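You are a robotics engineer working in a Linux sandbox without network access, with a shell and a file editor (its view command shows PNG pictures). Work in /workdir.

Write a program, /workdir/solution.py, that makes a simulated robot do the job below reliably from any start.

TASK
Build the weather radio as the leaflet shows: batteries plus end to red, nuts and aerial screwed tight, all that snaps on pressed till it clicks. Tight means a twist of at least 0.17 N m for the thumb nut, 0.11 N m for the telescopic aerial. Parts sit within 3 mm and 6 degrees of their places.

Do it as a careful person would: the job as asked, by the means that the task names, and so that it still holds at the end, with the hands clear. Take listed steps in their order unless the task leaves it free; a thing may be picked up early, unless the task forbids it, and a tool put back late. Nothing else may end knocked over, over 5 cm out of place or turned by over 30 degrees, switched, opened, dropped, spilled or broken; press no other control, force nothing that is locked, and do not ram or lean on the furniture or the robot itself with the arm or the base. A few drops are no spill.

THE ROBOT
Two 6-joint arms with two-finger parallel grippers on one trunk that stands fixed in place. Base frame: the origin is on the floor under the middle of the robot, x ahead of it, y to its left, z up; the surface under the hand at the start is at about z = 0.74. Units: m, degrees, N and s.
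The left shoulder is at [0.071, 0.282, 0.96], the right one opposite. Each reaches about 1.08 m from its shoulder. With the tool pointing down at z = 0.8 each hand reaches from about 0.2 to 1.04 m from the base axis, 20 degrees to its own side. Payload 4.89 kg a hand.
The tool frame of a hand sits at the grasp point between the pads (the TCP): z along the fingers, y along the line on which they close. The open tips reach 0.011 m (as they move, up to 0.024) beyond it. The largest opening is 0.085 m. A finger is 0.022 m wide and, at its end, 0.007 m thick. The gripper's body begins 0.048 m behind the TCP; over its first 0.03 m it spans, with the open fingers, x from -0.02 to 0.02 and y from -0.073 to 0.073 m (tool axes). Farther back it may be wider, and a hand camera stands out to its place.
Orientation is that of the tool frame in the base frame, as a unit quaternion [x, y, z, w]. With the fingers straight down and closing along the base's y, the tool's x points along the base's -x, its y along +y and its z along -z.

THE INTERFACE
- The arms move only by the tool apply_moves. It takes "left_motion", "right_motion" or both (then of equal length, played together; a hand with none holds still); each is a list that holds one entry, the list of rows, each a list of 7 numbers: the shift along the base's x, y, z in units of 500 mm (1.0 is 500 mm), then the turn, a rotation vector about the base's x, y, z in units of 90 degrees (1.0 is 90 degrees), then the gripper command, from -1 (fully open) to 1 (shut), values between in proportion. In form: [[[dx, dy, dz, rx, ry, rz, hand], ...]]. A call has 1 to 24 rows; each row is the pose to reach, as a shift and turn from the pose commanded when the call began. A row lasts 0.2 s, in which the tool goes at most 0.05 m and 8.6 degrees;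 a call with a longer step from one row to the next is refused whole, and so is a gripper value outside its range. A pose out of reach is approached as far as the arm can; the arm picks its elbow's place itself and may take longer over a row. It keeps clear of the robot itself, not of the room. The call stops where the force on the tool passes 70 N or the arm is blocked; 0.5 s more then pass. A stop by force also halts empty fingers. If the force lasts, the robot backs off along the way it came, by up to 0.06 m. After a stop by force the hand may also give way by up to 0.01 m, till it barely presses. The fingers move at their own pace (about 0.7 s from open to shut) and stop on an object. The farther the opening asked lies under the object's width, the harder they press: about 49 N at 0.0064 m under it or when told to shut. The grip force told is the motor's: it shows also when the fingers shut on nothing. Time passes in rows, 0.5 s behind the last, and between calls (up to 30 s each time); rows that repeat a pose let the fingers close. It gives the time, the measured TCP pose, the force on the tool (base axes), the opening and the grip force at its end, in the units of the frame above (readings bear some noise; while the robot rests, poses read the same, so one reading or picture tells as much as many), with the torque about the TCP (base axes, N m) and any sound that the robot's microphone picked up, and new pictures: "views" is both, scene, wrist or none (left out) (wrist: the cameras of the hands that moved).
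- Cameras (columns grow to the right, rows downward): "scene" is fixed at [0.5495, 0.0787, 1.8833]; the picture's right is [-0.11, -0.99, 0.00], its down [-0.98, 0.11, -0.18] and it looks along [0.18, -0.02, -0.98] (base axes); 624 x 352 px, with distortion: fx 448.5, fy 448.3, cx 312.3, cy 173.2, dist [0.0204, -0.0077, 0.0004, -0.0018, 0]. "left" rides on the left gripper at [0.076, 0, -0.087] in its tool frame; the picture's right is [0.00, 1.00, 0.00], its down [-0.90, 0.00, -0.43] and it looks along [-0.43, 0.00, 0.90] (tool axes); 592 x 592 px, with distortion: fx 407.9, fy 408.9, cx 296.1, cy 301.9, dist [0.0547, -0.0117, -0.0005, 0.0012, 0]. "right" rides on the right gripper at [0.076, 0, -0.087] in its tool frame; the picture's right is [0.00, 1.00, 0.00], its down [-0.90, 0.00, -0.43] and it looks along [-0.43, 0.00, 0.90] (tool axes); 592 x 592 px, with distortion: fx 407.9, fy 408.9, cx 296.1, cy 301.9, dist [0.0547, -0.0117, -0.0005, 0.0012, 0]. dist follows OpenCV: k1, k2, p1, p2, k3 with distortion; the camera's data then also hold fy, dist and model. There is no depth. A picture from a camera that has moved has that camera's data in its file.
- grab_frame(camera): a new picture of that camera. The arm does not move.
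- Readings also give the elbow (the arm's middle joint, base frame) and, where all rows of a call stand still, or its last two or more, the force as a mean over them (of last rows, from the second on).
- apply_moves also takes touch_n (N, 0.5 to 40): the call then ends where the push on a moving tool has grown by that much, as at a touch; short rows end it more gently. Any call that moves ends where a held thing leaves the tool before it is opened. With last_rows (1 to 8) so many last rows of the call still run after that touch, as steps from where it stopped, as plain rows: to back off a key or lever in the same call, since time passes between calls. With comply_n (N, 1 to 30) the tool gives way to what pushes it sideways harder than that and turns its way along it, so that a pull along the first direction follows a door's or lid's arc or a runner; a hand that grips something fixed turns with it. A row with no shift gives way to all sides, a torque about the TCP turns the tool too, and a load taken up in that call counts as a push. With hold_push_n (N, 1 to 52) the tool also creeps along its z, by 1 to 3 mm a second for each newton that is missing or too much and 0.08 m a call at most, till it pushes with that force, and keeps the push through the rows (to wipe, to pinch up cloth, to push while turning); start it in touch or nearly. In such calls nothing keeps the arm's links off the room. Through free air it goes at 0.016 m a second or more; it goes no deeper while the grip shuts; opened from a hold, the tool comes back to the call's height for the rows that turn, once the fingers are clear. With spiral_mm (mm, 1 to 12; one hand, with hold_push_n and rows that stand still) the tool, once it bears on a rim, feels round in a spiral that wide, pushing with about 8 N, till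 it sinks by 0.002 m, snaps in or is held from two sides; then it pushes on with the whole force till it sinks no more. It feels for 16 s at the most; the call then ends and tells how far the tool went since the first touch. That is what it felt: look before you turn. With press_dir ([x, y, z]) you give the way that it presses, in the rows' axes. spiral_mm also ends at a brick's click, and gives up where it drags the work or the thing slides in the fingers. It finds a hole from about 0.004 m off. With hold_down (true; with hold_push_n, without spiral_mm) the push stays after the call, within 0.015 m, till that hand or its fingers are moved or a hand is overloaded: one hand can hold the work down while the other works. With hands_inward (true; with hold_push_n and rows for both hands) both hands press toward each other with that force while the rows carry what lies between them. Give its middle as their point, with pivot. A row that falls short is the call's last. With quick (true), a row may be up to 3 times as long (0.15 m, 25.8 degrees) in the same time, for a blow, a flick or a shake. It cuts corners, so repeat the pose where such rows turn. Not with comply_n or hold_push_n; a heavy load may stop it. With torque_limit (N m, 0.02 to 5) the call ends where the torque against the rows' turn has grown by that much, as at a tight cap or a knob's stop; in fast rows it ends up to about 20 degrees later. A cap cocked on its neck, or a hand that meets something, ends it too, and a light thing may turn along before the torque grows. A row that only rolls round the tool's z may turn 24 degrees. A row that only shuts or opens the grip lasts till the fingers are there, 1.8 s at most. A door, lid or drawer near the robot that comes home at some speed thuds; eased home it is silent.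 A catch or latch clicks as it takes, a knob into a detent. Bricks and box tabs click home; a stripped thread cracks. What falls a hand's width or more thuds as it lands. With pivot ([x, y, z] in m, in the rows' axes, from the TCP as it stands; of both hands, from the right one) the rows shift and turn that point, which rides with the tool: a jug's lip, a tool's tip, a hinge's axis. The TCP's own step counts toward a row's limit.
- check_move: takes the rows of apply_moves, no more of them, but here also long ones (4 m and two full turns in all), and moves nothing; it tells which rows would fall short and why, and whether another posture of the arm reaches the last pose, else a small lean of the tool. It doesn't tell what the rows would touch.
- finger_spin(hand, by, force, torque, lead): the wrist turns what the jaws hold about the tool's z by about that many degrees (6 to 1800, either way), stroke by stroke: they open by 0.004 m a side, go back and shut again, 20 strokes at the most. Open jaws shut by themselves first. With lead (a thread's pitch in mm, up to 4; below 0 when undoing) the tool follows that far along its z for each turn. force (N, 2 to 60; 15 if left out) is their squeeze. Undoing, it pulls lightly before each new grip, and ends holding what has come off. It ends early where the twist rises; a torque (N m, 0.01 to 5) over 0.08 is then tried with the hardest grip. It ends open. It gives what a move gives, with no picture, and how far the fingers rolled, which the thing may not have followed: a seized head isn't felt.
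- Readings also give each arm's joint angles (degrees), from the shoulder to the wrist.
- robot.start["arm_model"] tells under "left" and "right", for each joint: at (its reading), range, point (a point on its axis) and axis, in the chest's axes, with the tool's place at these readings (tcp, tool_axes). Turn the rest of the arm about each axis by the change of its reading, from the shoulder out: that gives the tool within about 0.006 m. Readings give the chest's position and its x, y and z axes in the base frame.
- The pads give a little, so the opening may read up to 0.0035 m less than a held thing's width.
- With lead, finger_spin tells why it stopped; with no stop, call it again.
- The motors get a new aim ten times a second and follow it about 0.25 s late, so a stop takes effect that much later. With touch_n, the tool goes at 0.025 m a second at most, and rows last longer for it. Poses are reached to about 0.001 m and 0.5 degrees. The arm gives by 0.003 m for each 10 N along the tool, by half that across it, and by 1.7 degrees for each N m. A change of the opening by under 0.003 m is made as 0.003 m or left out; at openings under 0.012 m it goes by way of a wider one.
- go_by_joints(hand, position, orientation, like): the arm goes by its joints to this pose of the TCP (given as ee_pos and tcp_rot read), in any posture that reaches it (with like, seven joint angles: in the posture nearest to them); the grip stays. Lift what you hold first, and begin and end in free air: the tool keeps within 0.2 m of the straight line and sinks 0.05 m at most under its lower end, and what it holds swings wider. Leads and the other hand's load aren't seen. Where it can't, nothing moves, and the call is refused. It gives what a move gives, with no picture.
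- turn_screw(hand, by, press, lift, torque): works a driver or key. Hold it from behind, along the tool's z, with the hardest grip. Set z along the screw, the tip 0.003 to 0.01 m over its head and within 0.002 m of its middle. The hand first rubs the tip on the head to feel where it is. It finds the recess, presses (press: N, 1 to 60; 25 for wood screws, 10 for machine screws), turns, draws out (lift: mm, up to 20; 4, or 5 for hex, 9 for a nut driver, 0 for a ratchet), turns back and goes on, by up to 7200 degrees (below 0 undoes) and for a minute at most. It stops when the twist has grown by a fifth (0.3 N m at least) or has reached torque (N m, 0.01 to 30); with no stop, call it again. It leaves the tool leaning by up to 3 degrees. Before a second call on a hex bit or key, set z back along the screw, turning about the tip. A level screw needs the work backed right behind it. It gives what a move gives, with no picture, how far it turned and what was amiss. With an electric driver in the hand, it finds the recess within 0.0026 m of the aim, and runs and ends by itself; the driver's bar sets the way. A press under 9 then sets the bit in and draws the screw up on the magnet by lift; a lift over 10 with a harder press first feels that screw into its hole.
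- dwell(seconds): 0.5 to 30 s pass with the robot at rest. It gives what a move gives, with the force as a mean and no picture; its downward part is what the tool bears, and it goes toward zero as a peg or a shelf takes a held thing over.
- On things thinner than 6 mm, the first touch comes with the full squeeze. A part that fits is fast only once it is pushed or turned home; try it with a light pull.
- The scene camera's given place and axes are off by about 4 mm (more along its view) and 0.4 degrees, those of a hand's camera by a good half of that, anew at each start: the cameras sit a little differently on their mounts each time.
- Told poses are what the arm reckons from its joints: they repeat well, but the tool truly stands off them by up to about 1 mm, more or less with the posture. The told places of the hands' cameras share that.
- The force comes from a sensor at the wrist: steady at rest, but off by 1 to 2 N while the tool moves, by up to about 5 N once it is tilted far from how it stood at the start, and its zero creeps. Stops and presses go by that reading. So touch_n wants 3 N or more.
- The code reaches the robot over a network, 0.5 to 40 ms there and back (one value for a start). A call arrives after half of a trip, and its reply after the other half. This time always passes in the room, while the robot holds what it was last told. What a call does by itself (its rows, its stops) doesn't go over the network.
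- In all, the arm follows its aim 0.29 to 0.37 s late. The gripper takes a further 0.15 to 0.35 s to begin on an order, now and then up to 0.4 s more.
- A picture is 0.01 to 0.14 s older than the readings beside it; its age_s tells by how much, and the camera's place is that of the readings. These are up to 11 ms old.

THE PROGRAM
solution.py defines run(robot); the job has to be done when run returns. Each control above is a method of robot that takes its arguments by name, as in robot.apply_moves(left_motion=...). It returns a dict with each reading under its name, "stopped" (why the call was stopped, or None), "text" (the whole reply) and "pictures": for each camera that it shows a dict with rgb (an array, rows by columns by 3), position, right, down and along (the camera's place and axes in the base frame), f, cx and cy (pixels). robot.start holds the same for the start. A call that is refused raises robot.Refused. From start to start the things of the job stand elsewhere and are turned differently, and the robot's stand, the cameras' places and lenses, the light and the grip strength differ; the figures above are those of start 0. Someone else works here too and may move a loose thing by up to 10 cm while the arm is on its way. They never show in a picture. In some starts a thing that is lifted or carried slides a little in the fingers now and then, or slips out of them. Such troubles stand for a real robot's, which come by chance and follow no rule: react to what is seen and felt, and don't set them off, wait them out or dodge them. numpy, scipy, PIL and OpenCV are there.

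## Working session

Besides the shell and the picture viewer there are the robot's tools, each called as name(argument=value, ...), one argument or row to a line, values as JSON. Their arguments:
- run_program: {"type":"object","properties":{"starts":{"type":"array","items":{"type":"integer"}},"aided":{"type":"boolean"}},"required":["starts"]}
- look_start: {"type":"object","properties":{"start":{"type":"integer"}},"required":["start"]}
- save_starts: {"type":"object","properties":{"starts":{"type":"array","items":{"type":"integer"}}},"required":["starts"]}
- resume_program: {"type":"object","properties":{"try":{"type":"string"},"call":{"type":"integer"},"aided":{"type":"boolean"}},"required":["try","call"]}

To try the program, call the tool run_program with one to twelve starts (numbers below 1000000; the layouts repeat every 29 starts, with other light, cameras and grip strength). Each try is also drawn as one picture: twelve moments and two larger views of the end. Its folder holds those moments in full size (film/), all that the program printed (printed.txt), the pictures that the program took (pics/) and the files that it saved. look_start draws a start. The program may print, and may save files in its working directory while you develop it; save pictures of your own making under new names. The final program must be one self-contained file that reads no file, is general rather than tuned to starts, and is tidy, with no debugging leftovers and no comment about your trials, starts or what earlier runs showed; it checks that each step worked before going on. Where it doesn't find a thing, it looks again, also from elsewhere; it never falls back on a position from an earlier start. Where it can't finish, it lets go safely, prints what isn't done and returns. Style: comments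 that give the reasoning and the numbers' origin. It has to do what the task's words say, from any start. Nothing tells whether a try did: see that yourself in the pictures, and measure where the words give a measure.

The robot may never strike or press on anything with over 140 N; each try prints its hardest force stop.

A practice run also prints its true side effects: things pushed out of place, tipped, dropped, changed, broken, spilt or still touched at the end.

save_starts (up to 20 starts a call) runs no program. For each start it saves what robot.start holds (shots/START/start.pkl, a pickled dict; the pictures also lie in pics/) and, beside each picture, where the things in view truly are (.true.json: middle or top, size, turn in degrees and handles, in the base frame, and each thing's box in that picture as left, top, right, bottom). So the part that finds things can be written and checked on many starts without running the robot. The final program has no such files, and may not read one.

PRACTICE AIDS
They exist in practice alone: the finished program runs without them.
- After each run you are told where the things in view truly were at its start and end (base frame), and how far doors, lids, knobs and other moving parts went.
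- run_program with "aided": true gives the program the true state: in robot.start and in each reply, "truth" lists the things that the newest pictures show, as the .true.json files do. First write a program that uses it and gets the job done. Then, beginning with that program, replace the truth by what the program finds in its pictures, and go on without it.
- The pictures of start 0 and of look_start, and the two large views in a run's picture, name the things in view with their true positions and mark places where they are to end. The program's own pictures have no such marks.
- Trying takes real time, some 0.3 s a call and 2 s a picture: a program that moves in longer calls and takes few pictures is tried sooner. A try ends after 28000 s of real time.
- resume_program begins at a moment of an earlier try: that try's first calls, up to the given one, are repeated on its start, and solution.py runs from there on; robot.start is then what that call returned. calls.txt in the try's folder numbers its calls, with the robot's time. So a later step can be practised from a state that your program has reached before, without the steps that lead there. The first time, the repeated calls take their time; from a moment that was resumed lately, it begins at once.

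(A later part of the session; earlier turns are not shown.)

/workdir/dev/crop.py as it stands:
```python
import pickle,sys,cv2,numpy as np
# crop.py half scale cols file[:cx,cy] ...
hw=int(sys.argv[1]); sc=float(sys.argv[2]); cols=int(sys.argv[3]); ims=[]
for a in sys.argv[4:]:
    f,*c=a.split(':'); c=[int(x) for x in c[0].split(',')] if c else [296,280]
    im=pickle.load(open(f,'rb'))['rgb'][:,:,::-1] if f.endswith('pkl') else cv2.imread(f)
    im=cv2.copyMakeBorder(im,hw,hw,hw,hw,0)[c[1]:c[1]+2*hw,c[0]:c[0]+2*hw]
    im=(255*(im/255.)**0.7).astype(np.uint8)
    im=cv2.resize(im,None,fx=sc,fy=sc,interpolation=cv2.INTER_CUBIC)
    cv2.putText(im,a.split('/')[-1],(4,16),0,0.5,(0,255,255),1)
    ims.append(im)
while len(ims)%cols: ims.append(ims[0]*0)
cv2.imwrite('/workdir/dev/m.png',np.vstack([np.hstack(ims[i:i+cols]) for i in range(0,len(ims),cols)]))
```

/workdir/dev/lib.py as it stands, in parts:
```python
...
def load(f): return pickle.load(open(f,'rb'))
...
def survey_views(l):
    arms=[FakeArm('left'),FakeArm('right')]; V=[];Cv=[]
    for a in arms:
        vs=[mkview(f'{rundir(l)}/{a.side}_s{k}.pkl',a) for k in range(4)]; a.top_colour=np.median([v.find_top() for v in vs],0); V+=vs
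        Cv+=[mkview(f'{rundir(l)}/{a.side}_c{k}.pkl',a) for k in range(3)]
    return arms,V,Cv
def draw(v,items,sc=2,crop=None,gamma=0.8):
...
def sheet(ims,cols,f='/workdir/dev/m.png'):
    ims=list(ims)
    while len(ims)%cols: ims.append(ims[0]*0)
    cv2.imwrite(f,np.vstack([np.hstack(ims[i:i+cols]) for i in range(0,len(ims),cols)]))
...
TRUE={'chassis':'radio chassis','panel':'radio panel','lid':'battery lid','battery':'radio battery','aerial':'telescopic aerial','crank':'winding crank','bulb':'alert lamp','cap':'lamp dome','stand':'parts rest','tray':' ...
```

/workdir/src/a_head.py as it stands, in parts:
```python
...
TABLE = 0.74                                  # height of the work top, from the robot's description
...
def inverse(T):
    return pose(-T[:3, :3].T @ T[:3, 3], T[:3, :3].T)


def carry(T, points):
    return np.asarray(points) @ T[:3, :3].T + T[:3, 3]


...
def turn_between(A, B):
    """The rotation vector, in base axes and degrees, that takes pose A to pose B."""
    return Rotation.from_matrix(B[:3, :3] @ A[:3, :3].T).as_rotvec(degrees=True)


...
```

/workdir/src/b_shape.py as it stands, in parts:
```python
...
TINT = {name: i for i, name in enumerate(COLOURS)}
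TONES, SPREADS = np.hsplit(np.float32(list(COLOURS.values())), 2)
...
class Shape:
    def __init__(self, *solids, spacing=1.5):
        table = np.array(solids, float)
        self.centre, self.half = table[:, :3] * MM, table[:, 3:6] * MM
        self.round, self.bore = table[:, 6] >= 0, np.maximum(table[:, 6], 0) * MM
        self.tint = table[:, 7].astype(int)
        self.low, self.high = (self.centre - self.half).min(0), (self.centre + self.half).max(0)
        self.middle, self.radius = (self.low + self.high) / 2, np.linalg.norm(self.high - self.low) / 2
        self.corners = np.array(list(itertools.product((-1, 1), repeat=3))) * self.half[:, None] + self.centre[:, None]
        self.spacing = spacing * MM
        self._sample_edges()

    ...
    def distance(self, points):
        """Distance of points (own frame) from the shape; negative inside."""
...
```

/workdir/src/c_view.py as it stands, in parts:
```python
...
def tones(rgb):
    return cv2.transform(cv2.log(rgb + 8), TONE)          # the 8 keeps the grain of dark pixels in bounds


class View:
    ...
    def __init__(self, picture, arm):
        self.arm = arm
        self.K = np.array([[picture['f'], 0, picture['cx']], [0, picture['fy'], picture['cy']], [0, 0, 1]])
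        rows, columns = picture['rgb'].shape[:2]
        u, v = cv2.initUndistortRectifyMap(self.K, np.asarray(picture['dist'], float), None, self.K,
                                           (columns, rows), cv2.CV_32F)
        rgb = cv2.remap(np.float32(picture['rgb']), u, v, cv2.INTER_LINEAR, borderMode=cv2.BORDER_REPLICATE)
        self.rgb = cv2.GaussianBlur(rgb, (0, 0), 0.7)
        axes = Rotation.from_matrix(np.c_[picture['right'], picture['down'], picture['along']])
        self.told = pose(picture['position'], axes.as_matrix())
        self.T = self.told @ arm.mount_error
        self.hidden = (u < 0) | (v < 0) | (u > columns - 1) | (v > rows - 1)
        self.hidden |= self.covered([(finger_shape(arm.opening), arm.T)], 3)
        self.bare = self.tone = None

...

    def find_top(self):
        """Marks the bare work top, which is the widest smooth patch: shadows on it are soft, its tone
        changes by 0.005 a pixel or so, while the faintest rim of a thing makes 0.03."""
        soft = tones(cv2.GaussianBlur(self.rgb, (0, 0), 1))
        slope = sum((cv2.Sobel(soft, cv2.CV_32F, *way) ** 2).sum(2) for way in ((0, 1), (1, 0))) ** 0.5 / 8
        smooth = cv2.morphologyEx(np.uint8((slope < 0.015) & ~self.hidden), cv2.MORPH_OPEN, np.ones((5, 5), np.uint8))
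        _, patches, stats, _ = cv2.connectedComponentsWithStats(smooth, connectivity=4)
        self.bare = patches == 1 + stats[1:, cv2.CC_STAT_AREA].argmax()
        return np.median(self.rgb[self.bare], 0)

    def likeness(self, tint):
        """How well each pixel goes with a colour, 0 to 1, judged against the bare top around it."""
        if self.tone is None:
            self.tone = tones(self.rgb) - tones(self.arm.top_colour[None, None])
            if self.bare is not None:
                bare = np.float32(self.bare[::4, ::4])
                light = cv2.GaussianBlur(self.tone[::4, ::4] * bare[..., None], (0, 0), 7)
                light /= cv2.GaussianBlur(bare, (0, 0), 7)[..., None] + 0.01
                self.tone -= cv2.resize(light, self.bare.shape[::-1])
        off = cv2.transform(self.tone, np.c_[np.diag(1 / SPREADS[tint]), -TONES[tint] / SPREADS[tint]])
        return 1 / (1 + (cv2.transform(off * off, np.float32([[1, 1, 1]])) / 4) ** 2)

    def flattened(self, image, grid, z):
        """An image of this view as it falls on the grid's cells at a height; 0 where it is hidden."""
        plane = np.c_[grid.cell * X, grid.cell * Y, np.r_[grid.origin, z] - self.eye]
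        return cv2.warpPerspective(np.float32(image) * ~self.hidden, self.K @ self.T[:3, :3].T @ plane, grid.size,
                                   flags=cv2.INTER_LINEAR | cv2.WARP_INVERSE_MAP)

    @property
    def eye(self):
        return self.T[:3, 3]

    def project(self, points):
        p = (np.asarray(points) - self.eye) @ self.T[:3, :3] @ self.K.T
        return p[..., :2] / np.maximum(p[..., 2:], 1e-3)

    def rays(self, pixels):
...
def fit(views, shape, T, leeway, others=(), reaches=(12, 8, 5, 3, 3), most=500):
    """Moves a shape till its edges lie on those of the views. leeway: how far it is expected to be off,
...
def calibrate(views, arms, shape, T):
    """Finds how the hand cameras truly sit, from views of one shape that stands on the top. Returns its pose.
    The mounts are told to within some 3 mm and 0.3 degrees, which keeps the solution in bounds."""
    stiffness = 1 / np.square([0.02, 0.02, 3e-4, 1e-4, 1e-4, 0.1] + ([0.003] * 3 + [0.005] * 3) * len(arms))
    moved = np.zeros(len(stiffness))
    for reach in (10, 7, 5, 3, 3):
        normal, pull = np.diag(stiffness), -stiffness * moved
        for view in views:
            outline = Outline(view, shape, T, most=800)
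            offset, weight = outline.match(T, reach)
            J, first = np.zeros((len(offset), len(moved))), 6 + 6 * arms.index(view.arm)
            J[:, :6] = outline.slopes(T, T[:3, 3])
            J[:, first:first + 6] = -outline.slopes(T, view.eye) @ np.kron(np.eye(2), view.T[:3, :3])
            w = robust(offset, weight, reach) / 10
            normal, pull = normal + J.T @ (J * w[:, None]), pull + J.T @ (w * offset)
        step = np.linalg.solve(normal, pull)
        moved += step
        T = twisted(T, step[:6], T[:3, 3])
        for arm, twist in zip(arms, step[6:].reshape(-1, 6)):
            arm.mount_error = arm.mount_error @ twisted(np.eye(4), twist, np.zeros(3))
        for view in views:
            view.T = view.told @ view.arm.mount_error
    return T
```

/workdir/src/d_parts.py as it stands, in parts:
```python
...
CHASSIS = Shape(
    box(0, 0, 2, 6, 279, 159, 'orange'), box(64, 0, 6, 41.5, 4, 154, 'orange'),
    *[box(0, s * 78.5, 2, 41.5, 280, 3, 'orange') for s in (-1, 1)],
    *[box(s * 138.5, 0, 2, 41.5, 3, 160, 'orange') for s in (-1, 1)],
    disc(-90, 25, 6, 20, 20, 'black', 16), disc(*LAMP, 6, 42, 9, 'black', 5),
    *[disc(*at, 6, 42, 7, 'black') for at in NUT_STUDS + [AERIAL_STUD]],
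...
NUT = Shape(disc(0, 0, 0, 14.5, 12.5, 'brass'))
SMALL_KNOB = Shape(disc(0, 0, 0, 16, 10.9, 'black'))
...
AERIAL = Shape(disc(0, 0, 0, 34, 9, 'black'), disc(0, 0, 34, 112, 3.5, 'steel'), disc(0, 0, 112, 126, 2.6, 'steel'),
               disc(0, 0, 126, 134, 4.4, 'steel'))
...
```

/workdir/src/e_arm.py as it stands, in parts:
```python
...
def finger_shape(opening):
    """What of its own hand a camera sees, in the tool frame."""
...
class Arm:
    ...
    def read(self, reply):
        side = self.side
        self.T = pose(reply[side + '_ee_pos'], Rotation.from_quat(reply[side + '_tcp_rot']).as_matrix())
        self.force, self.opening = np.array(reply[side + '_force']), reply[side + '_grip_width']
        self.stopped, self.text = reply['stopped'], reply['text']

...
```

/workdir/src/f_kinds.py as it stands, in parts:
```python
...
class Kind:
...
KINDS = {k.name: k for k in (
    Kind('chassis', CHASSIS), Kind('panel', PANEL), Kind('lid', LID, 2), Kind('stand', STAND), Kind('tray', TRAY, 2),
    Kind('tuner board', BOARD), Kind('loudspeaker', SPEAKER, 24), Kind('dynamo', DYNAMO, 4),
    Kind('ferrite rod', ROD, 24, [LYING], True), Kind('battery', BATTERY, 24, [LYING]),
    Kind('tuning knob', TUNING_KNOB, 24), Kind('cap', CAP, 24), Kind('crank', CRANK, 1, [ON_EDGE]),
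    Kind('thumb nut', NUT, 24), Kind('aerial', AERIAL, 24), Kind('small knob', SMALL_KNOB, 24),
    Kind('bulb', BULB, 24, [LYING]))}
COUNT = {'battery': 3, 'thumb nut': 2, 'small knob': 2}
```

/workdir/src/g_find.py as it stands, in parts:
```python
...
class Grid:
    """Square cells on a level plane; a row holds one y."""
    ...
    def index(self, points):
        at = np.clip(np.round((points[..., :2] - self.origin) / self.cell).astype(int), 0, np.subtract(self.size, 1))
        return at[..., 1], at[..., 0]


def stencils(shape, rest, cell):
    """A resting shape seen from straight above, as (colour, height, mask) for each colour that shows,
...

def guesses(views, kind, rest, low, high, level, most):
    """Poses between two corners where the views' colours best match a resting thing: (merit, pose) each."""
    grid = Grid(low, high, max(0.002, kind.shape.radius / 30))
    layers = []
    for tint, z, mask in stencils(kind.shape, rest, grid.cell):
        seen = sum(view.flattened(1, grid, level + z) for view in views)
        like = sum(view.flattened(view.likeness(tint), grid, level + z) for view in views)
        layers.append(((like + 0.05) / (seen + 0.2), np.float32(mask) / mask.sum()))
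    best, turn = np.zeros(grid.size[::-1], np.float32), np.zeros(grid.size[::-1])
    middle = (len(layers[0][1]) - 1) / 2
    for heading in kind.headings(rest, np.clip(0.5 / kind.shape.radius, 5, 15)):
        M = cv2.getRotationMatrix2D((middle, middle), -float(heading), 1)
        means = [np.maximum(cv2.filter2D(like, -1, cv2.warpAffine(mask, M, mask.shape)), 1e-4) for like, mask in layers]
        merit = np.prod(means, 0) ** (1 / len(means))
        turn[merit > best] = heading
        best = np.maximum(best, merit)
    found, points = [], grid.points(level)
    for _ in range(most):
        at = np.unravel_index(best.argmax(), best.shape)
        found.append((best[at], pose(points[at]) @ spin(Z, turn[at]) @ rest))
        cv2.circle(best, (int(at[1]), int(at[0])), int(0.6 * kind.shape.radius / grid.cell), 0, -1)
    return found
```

```bash
cd /workdir && python - <<'E'
s=open('src/b_shape.py').read()
s=s.replace('''        self.corners = np.array(list(itertools.product((-1, 1), repeat=3))) * self.half[:, None] + self.centre[:, None]
''','''        ring = np.array([(np.cos(a), np.sin(a), end) for a in np.arange(12) * np.pi / 6 for end in (-1, 1)])
        self.corners = self.centre[:, None] + self.half[:, None] * np.where(
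            self.round[:, None, None], ring, np.sign(ring + 1e-9))
''')
open('src/b_shape.py','w').write(s)
s=open('src/c_view.py').read()
a=s.index('        self.hidden |= self.covered'); b=s.index('    def find_top')
s=s[:a]+'''        fingers = np.uint8(self.painted([(finger_shape(arm.opening), arm.T)]) != TINT['top'])
        self.hidden |= cv2.dilate(fingers, np.ones((7, 7), np.uint8)) > 0
        self.bare = self.tone = None

    def painted(self, bodies):
        """A rough picture of the bodies on the top, as colour numbers; higher solids cover lower ones."""
        picture = np.full(self.rgb.shape[:2], TINT['top'], np.uint8)
        solids = [solid for shape, T in bodies for solid in zip(carry(T, shape.corners), shape.tint)]
        for corners, tint in sorted(solids, key=lambda solid: solid[0][:, 2].max()):
            outline = np.int32(np.round(np.clip(self.project(corners), -9999, 9999)))
            cv2.fillConvexPoly(picture, cv2.convexHull(outline), int(tint))
        return picture

'''+s[b:]
a=s.index('    def likeness'); b=s.index('    @property')
s=s[:a]+'''    def likeness(self, tint):
        """How well every second pixel goes with a colour (or a picture of them), from 0 to 1."""
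        if self.tone is None:
            self.tone = (tones(self.rgb) - tones(self.arm.top_colour[None, None]))[::2, ::2]
            if self.bare is not None:                       # the top close by tells the light best
                bare = np.float32(self.bare[::2, ::2, None])
                light = cv2.blur(cv2.blur(np.dstack([self.tone * bare, bare]), (35, 35)), (35, 35))
                self.tone = self.tone - light[..., :3] / (light[..., 3:] + 0.01)
        off = (self.tone - TONES[tint]) / SPREADS[tint]
        return 1 / (1 + (np.einsum('ijk,ijk->ij', off, off) / 4) ** 2)

    def flattened(self, image, grid, z):
        """An image of every second pixel as it falls on a grid at a height; 0 where the view is hidden."""
        plane = self.K @ self.T[:3, :3].T @ np.c_[grid.cell * X, grid.cell * Y, np.r_[grid.origin, z] - self.eye]
        return cv2.warpPerspective(np.float32(image * ~self.hidden[::2, ::2]), plane * [[1], [1], [2]], grid.size,
                                   flags=cv2.INTER_LINEAR | cv2.WARP_INVERSE_MAP)

'''+s[b:]
s=s.replace("[0.02, 0.02, 3e-4, 1e-4, 1e-4, 0.1]","[0.02, 0.02, 1e-5, 1e-5, 1e-5, 0.1]")
open('src/c_view.py','w').write(s)

s=open('src/g_find.py').read()
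a=s.index('def guesses'); b=s.index('    best, turn')
s=s[:a]+'''def guesses(views, explained, kind, rest, low, high, level, most):
    """Poses between two corners where a resting thing would account for the colours that are not yet
    explained, with nothing strange around it: (merit, pose) each."""
    grid = Grid(low, high, max(0.002, kind.shape.radius / 30))
    layers = []
    for tint, z, mask in stencils(kind.shape, rest, grid.cell):
        seen = sum(view.flattened(1, grid, level + z) for view in views)
        like = sum(view.flattened(known if tint == TINT['top'] else view.likeness(tint) * (1 - 0.8 * known), grid, level + z)
                   for view, known in zip(views, explained))
        layers.append(((like + 0.03) / (seen + 0.2), np.float32(mask) / mask.sum()))
'''+s[b:]
s+='''

FLAT = [0.01, 0.01, 1e-4, 1e-4, 1e-4, 0.2]            # leeway of a thing that rests on something level
ASKEW = [0.005, 0.005, 0.004, 0.15, 0.15, 0.1]        # and of one that may lie on an edge or a rib


def find(views, kind, bodies, low, high, rests, levels=(TABLE,)):
    """The likeliest pose of a thing of a kind, besides the bodies known, and its merit (0 to 1)."""
    explained = [view.likeness(view.painted(bodies)[::2, ::2]) for view in views]
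    found = [guess for rest in rests for level in levels
             for guess in guesses(views, explained, kind, rest, low, high, level, 4)]
    best = (0.0, None)
    for merit, T in sorted(found, key=lambda guess: -guess[0])[:8]:
        if merit > best[0]:
            near = neighbours(bodies, kind.shape, T)
            T, share = fit(views, kind.shape, T, FLAT, near, (8, 5, 3), 200)
            best = max(best, (merit * share, T), key=lambda guess: guess[0])
    return best


def neighbours(bodies, shape, T, within=0.04):
    """The bodies close enough to a shape to hide part of it or to show behind it."""
    middle = carry(T, shape.middle)[None]
    return [(other, at) for other, at in bodies if other.distance(carry(inverse(at), middle))[0] < shape.radius + within]
'''
open('src/g_find.py','w').write(s)
s=open('src/f_kinds.py').read()
s=s.replace("Kind('thumb nut', NUT, 24), Kind('aerial', AERIAL, 24), Kind('small knob', SMALL_KNOB, 24),","Kind('thumb nut', NUT, 24), Kind('small knob', SMALL_KNOB, 24), Kind('aerial', AERIAL, 24),")
open('src/f_kinds.py','w').write(s)
E
cat > dev/s4.py <<'E'
from lib import *
cv2.setNumThreads(1)
TR=load('truth.pkl')
for l in map(int,sys.argv[1:]):
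    t0=time.time(); arms,V,Cv=survey_views(l); bodies=[]; out=[]; names=[]
    for k in KINDS.values():
        for i in range(COUNT.get(k.name,1)):
            lo,hi=(.52,-.68),(1.2,.58)
            if k.name=='aerial': c=bodies[3][1][:3,3]; lo,hi=c-.1,c+.1
            m,T=find(V,k,bodies,lo,hi,k.rests,(TABLE+.008*(k.name=='aerial'),))
            if k.name=='chassis': T=calibrate(V+Cv,arms,CHASSIS,T); cal=[(np.round(a.mount_error[:3,3]*1000,1),np.round(turn_between(np.eye(4),a.mount_error),2)) for a in arms]
            c=carry(T,k.shape.middle)
            d=[np.linalg.norm(t['centre'][:2]-c[:2]) for t in TR[l] if t['name']==TRUE.get(k.name,k.name)]
            m2=find(V,k,bodies+[(k.shape,T)],lo,hi,k.rests)[0] if i==COUNT.get(k.name,1)-1 and 0 else 0
            bodies.append((k.shape,T)); names.append(k.name)
            out.append(f"{k.name[:5]} {m*100:.0f}"+(f" D{min(d)*1000:.0f}" if d and min(d)>.0025 else ''))
    print(l,f'{time.time()-t0:.0f}s',', '.join(out),flush=True)
    pickle.dump((list(zip(names,[b[1] for b in bodies])),[a.mount_error for a in arms]),open(f'/tmp/found{l}.pkl','wb'))
E
cd dev && export OPENBLAS_NUM_THREADS=1 && (python s4.py $(seq 0 14) > /tmp/a.txt 2>&1 & python s4.py $(seq 15 28) > /tmp/b.txt 2>&1; wait; cat /tmp/a.txt /tmp/b.txt)
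```

```text
0 12s chass 22, panel 45, lid 75, stand 64, tray 66, tuner 60, louds 43, dynam 52, ferri 64, batte 41, batte 36, batte 35, tunin 47, cap 58, crank 48, thumb 75, thumb 60, small 68, small 65, aeria 32, bulb 23
1 13s chass 26, panel 43, lid 73, stand 56, tray 61, tuner 45, louds 47, dynam 53, ferri 44, batte 39, batte 33, batte 31, tunin 67, cap 54, crank 49, thumb 63, thumb 58, small 70, small 60, aeria 31, bulb 33
2 13s chass 24, panel 41, lid 66, stand 58, tray 60, tuner 42, louds 39, dynam 38, ferri 52, batte 39, batte 36, batte 29, tunin 62, cap 45, crank 56, thumb 62, thumb 61, small 69, small 58, aeria 36, bulb 23
3 12s chass 16, panel 46, lid 62, stand 55, tray 60, tuner 47, louds 45, dynam 50, ferri 37, batte 42, batte 41, batte 35, tunin 53, cap 52, crank 50, thumb 63, thumb 56, small 76, small 66, aeria 32, bulb 23
4 12s chass 32, panel 43, lid 35 D18, stand 37, tray 25, tuner 44, louds 43, dynam 28, ferri 55, batte 39, batte 5 D236, batte 5 D235, tunin 58, cap 45, crank 38, thumb 68, thumb 62, small 73, small 70, aeria 49, bulb 16
5 12s chass 25, panel 43, lid 71, stand 62, tray 56, tuner 52, louds 47, dynam 41, ferri 48, batte 41, batte 40, batte 37, tunin 57, cap 56, crank 65, thumb 73, thumb 59, small 70, small 60, aeria 49, bulb 23
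6 12s chass 23, panel 43, lid 68, stand 63, tray 52, tuner 49, louds 40, dynam 43, ferri 45, batte 50, batte 38, batte 30, tunin 54, cap 57, crank 47, thumb 59, thumb 57, small 71, small 63, aeria 36, bulb 24
7 12s chass 21, panel 36, lid 59, stand 59, tray 56, tuner 47, louds 43, dynam 46, ferri 34, batte 40, batte 35, batte 31, tunin 61, cap 52, crank 39, thumb 66, thumb 59, small 74, small 57, aeria 53, bulb 26
8 12s chass 18, panel 44, lid 31 D34, stand 64, tray 49, tuner 43, louds 42, dynam 43, ferri 63, batte 53, batte 31, batte 28, tunin 63, cap 50, crank 47, thumb 65, thumb 62, small 67, small 61, aeria 46, bulb 9
9 12s chass 17, panel 27 D5, lid 71, stand 60, tray 55, tuner 48, louds 41, dynam 50, ferri 59, batte 45, batte 36, batte 33, tunin 64, cap 58, crank 56, thumb 66, thumb 16 D320, small 70, small 62, aeria 48, bulb 26
10 11s chass 25, panel 46, lid 65, stand 56, tray 59, tuner 48, louds 43, dynam 45, ferri 56, batte 39, batte 35, batte 26 D3, tunin 51, cap 73, crank 54, thumb 69, thumb 57, small 70, small 60, aeria 29, bulb 26
11 11s chass 24, panel 46, lid 78, stand 59, tray 51, tuner 55, louds 46, dynam 44, ferri 62, batte 41, batte 39, batte 38, tunin 62, cap 52, crank 38, thumb 60, thumb 40, small 71, small 64, aeria 44, bulb 26
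12 11s chass 21, panel 39, lid 67, stand 61, tray 62, tuner 48, louds 36, dynam 46, ferri 56, batte 47, batte 46, batte 34, tunin 57, cap 54, crank 40, thumb 75, thumb 65, small 64, small 62, aeria 25 D3, bulb 23
13 12s chass 25, panel 44, lid 64, stand 57, tray 52, tuner 47, louds 39, dynam 41, ferri 31, batte 50, batte 37, batte 32, tunin 51, cap 48, crank 34, thumb 59, thumb 58, small 67, small 53, aeria 13 D12, bulb 23
14 12s chass 22, panel 43, lid 76, stand 60, tray 37, tuner 44, louds 49, dynam 46, ferri 54, batte 44, batte 38, batte 35, tunin 46, cap 51, crank 52, thumb 72, thumb 71, small 75, small 64, aeria 37, bulb 25
15 12s chass 26, panel 28 D3, lid 78, stand 65, tray 59, tuner 50, louds 43, dynam 49, ferri 68, batte 40, batte 38, batte 31, tunin 68, cap 42, crank 40, thumb 71, thumb 63, small 65, small 61, aeria 46, bulb 25
16 12s chass 34, panel 40, lid 74, stand 67, tray 54, tuner 44, louds 45, dynam 43, ferri 41, batte 45, batte 40, batte 39, tunin 48, cap 57, crank 33, thumb 67, thumb 59, small 70, small 57, aeria 53, bulb 24
17 13s chass 27, panel 29, lid 67, stand 60, tray 62, tuner 40, louds 44, dynam 50, ferri 44, batte 47, batte 44, batte 35, tunin 53, cap 44, crank 35, thumb 62, thumb 52, small 55, small 53, aeria 32, bulb 23
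18 12s chass 33, panel 43, lid 72, stand 63, tray 59, tuner 46, louds 44, dynam 46, ferri 70, batte 45, batte 44, batte 41, tunin 65, cap 42, crank 41, thumb 62, thumb 61, small 65, small 62, aeria 41, bulb 26
19 12s chass 34, panel 42, lid 64, stand 60, tray 53, tuner 54, louds 37, dynam 37, ferri 34, batte 43, batte 31, batte 20 D6, tunin 55, cap 60, crank 28, thumb 70, thumb 60, small 64, small 56, aeria 29, bulb 23
20 12s chass 34, panel 43, lid 76, stand 53, tray 62, tuner 50, louds 40, dynam 46, ferri 50, batte 42, batte 42, batte 41, tunin 63, cap 70, crank 49, thumb 72, thumb 58, small 75, small 67, aeria 41, bulb 19
21 12s chass 28, panel 42, lid 72, stand 58, tray 62, tuner 62, louds 44, dynam 44, ferri 65, batte 43, batte 40, batte 37 D3, tunin 69, cap 55, crank 31, thumb 76, thumb 66, small 73, small 61, aeria 32, bulb 26
22 12s chass 33, panel 45, lid 63, stand 57, tray 60, tuner 45, louds 38, dynam 46, ferri 47, batte 41, batte 41, batte 40, tunin 60, cap 51, crank 63, thumb 67, thumb 55, small 74, small 61, aeria 41, bulb 27
23 12s chass 27, panel 44, lid 75, stand 57, tray 60, tuner 45, louds 45, dynam 55, ferri 62, batte 37, batte 36, batte 35, tunin 55, cap 45, crank 48, thumb 66, thumb 61, small 61, small 61, aeria 38, bulb 20
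24 13s chass 26, panel 40, lid 72, stand 59, tray 55, tuner 50, louds 41, dynam 46, ferri 47, batte 37, batte 33, batte 30, tunin 57, cap 42, crank 49, thumb 66, thumb 38, small 63, small 60, aeria 49, bulb 24
25 11s chass 16, panel 43, lid 73, stand 59, tray 63, tuner 48, louds 41, dynam 39, ferri 50, batte 43, batte 35, batte 34, tunin 59, cap 67, crank 48, thumb 68, thumb 63, small 75, small 73, aeria 6 D89, bulb 25
26 11s chass 27, panel 43, lid 72, stand 59, tray 55, tuner 48, louds 47, dynam 49, ferri 50, batte 35, batte 34, batte 30, tunin 61, cap 59, crank 39, thumb 69, thumb 64, small 63, small 60, aeria 32, bulb 27
27 11s chass 22, panel 42, lid 65, stand 54, tray 54, tuner 47, louds 32, dynam 45, ferri 49, batte 40, batte 36, batte 27, tunin 57, cap 55, crank 32, thumb 66, thumb 52, small 69, small 55, aeria 41, bulb 22
28 11s chass 25, panel 27 D4, lid 77, stand 60, tray 64, tuner 47, louds 43, dynam 42, ferri 52, batte 44, batte 41, batte 33, tunin 53, cap 55, crank 52, thumb 59, thumb 57, small 71, small 71, aeria 37, bulb 22
```

```bash
cd /workdir/dev && cat > s5.py <<'E'
from lib import *
ims=[]
for spec in sys.argv[2:]:
    l,ks=spec.split(':'); l=int(l); arms,V,Cv=survey_views(l); F,M=load(f'/tmp/found{l}.pkl')
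    for a,m in zip(arms,M): a.mount_error=m
    for k in map(int,ks):
        v=V[k]; v.T=v.told@v.arm.mount_error; im=draw(v,[(KINDS[n].shape,T) for n,T in F],1); cv2.putText(im,f'{l}:{k}',(4,16),0,.6,(0,255,255)); ims.append(im[:500])
sheet(ims,int(sys.argv[1]))
E
python s5.py 3 4:457 8:57 9:03 13:4 25:4 25:7 13:7 19:7
```

```text
(no output)
```

View /workdir/dev/m.png

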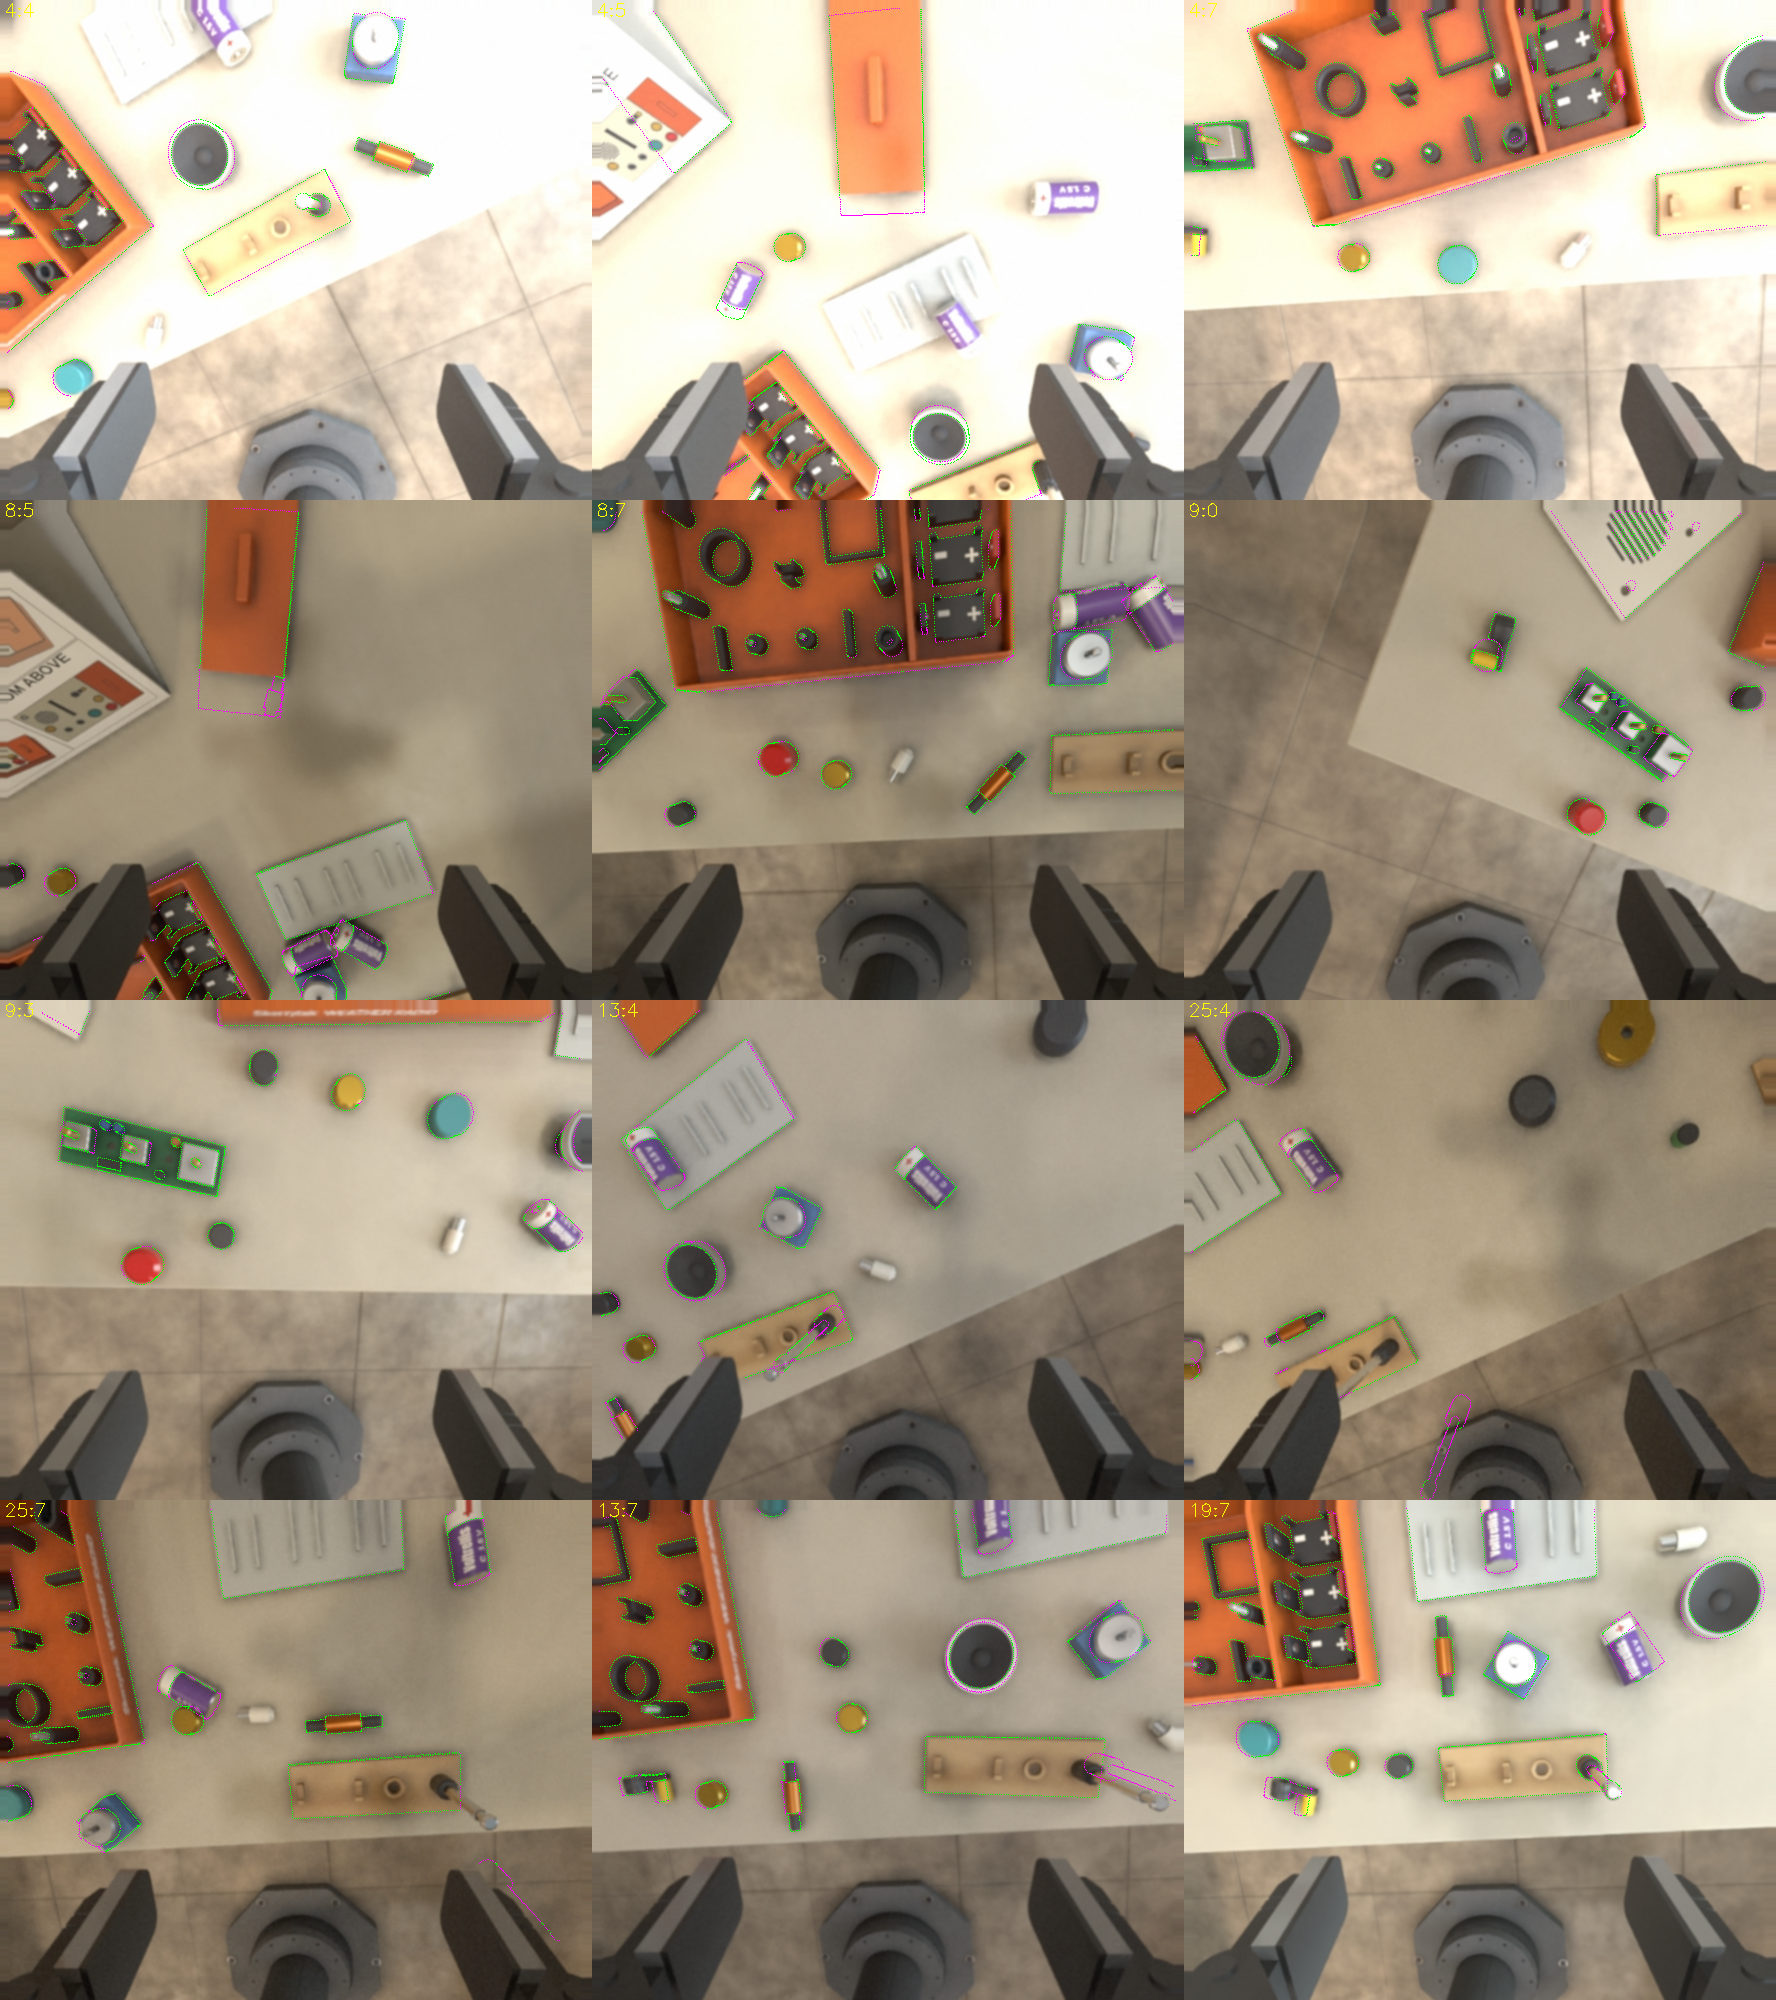

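```bash
cd /workdir/dev && cat > s6.py <<'E'
from lib import *
tops=[];ims=[]
for l in range(29):
    arms,V,Cv=survey_views(l); tops+=[np.int32(a.top_colour) for a in arms]
    F,M=load(f'/tmp/found{l}.pkl'); print(l,np.round(F[-1][1][:2,3],2),end='; ')
print(sorted([t.tolist() for t in tops],key=max))
E
python s6.py; python crop.py 40 5 5 ../runs/016_start37/right_s3.pkl:310,265 ../runs/016_start38/left_s3.pkl:455,235 ../runs/017_start42/right_s0.pkl:285,270 ../runs/018_start54/right_s3.pkl:255,215 ../runs/017_start48/right_s3.pkl:500,40 ../runs/016_start33/right_s3.pkl:392,250 ../runs/016_start33/right_s0.pkl:155,328 ../runs/016_start29/right_s0.pkl:232,312 ../runs/016_start29/right_s3.pkl:485,260 ../runs/016_start30/right_s0.pkl:192,207
```

```text
0 [1.11 0.25]; 1 [ 0.76 -0.33]; 2 [ 1.11 -0.07]; 3 [ 1.06 -0.23]; 4 [ 1.1  -0.11]; 5 [ 1.06 -0.11]; 6 [ 1.11 -0.02]; 7 [ 1.04 -0.27]; 8 [ 1.01 -0.4 ]; 9 [ 1.09 -0.08]; 10 [1.13 0.28]; 11 [ 1.05 -0.1 ]; 12 [ 1.02 -0.05]; 13 [1.05 0.07]; 14 [ 1.09 -0.13]; 15 [ 1.05 -0.18]; 16 [ 1.02 -0.2 ]; 17 [ 1.1  -0.01]; 18 [ 1.03 -0.1 ]; 19 [1.04 0.01]; 20 [ 1.1  -0.14]; 21 [ 1.06 -0.15]; 22 [ 1.08 -0.02]; 23 [ 1.03 -0.15]; 24 [ 1.06 -0.07]; 25 [1.13 0.27]; 26 [1.07 0.03]; 27 [1.03 0.01]; 28 [ 1.13 -0.03]; [[124, 116, 95], [124, 111, 90], [127, 113, 97], [133, 118, 99], [135, 125, 104], [138, 124, 101], [138, 125, 101], [140, 124, 99], [140, 131, 109], [143, 127, 104], [144, 125, 97], [146, 136, 117], [148, 137, 117], [149, 136, 110], [149, 142, 125], [150, 140, 118], [150, 135, 115], [150, 143, 127], [151, 140, 121], [152, 138, 117], [152, 135, 114], [153, 136, 115], [154, 141, 119], [156, 144, 126], [157, 151, 128], [157, 142, 120], [160, 140, 111], [160, 145, 120], [161, 147, 126], [162, 148, 127], [163, 150, 121], [164, 136, 103],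 [168, 148, 122], [169, 159, 146], [169, 159, 141], [171, 163, 144], [172, 165, 139], [172, 156, 129], [174, 171, 148], [175, 166, 142], [178, 170, 147], [178, 162, 138], [178, 160, 139], [179, 175, 161], [183, 166, 138], [184, 166, 134], [185, 171, 150], [186, 169, 138], [190, 173, 150], [193, 183, 156], [195, 169, 138], [199, 176, 145], [199, 175, 146], [206, 204, 179], [207, 198, 173], [210, 193, 165], [213, 188, 156], [254, 253, 231]]
```

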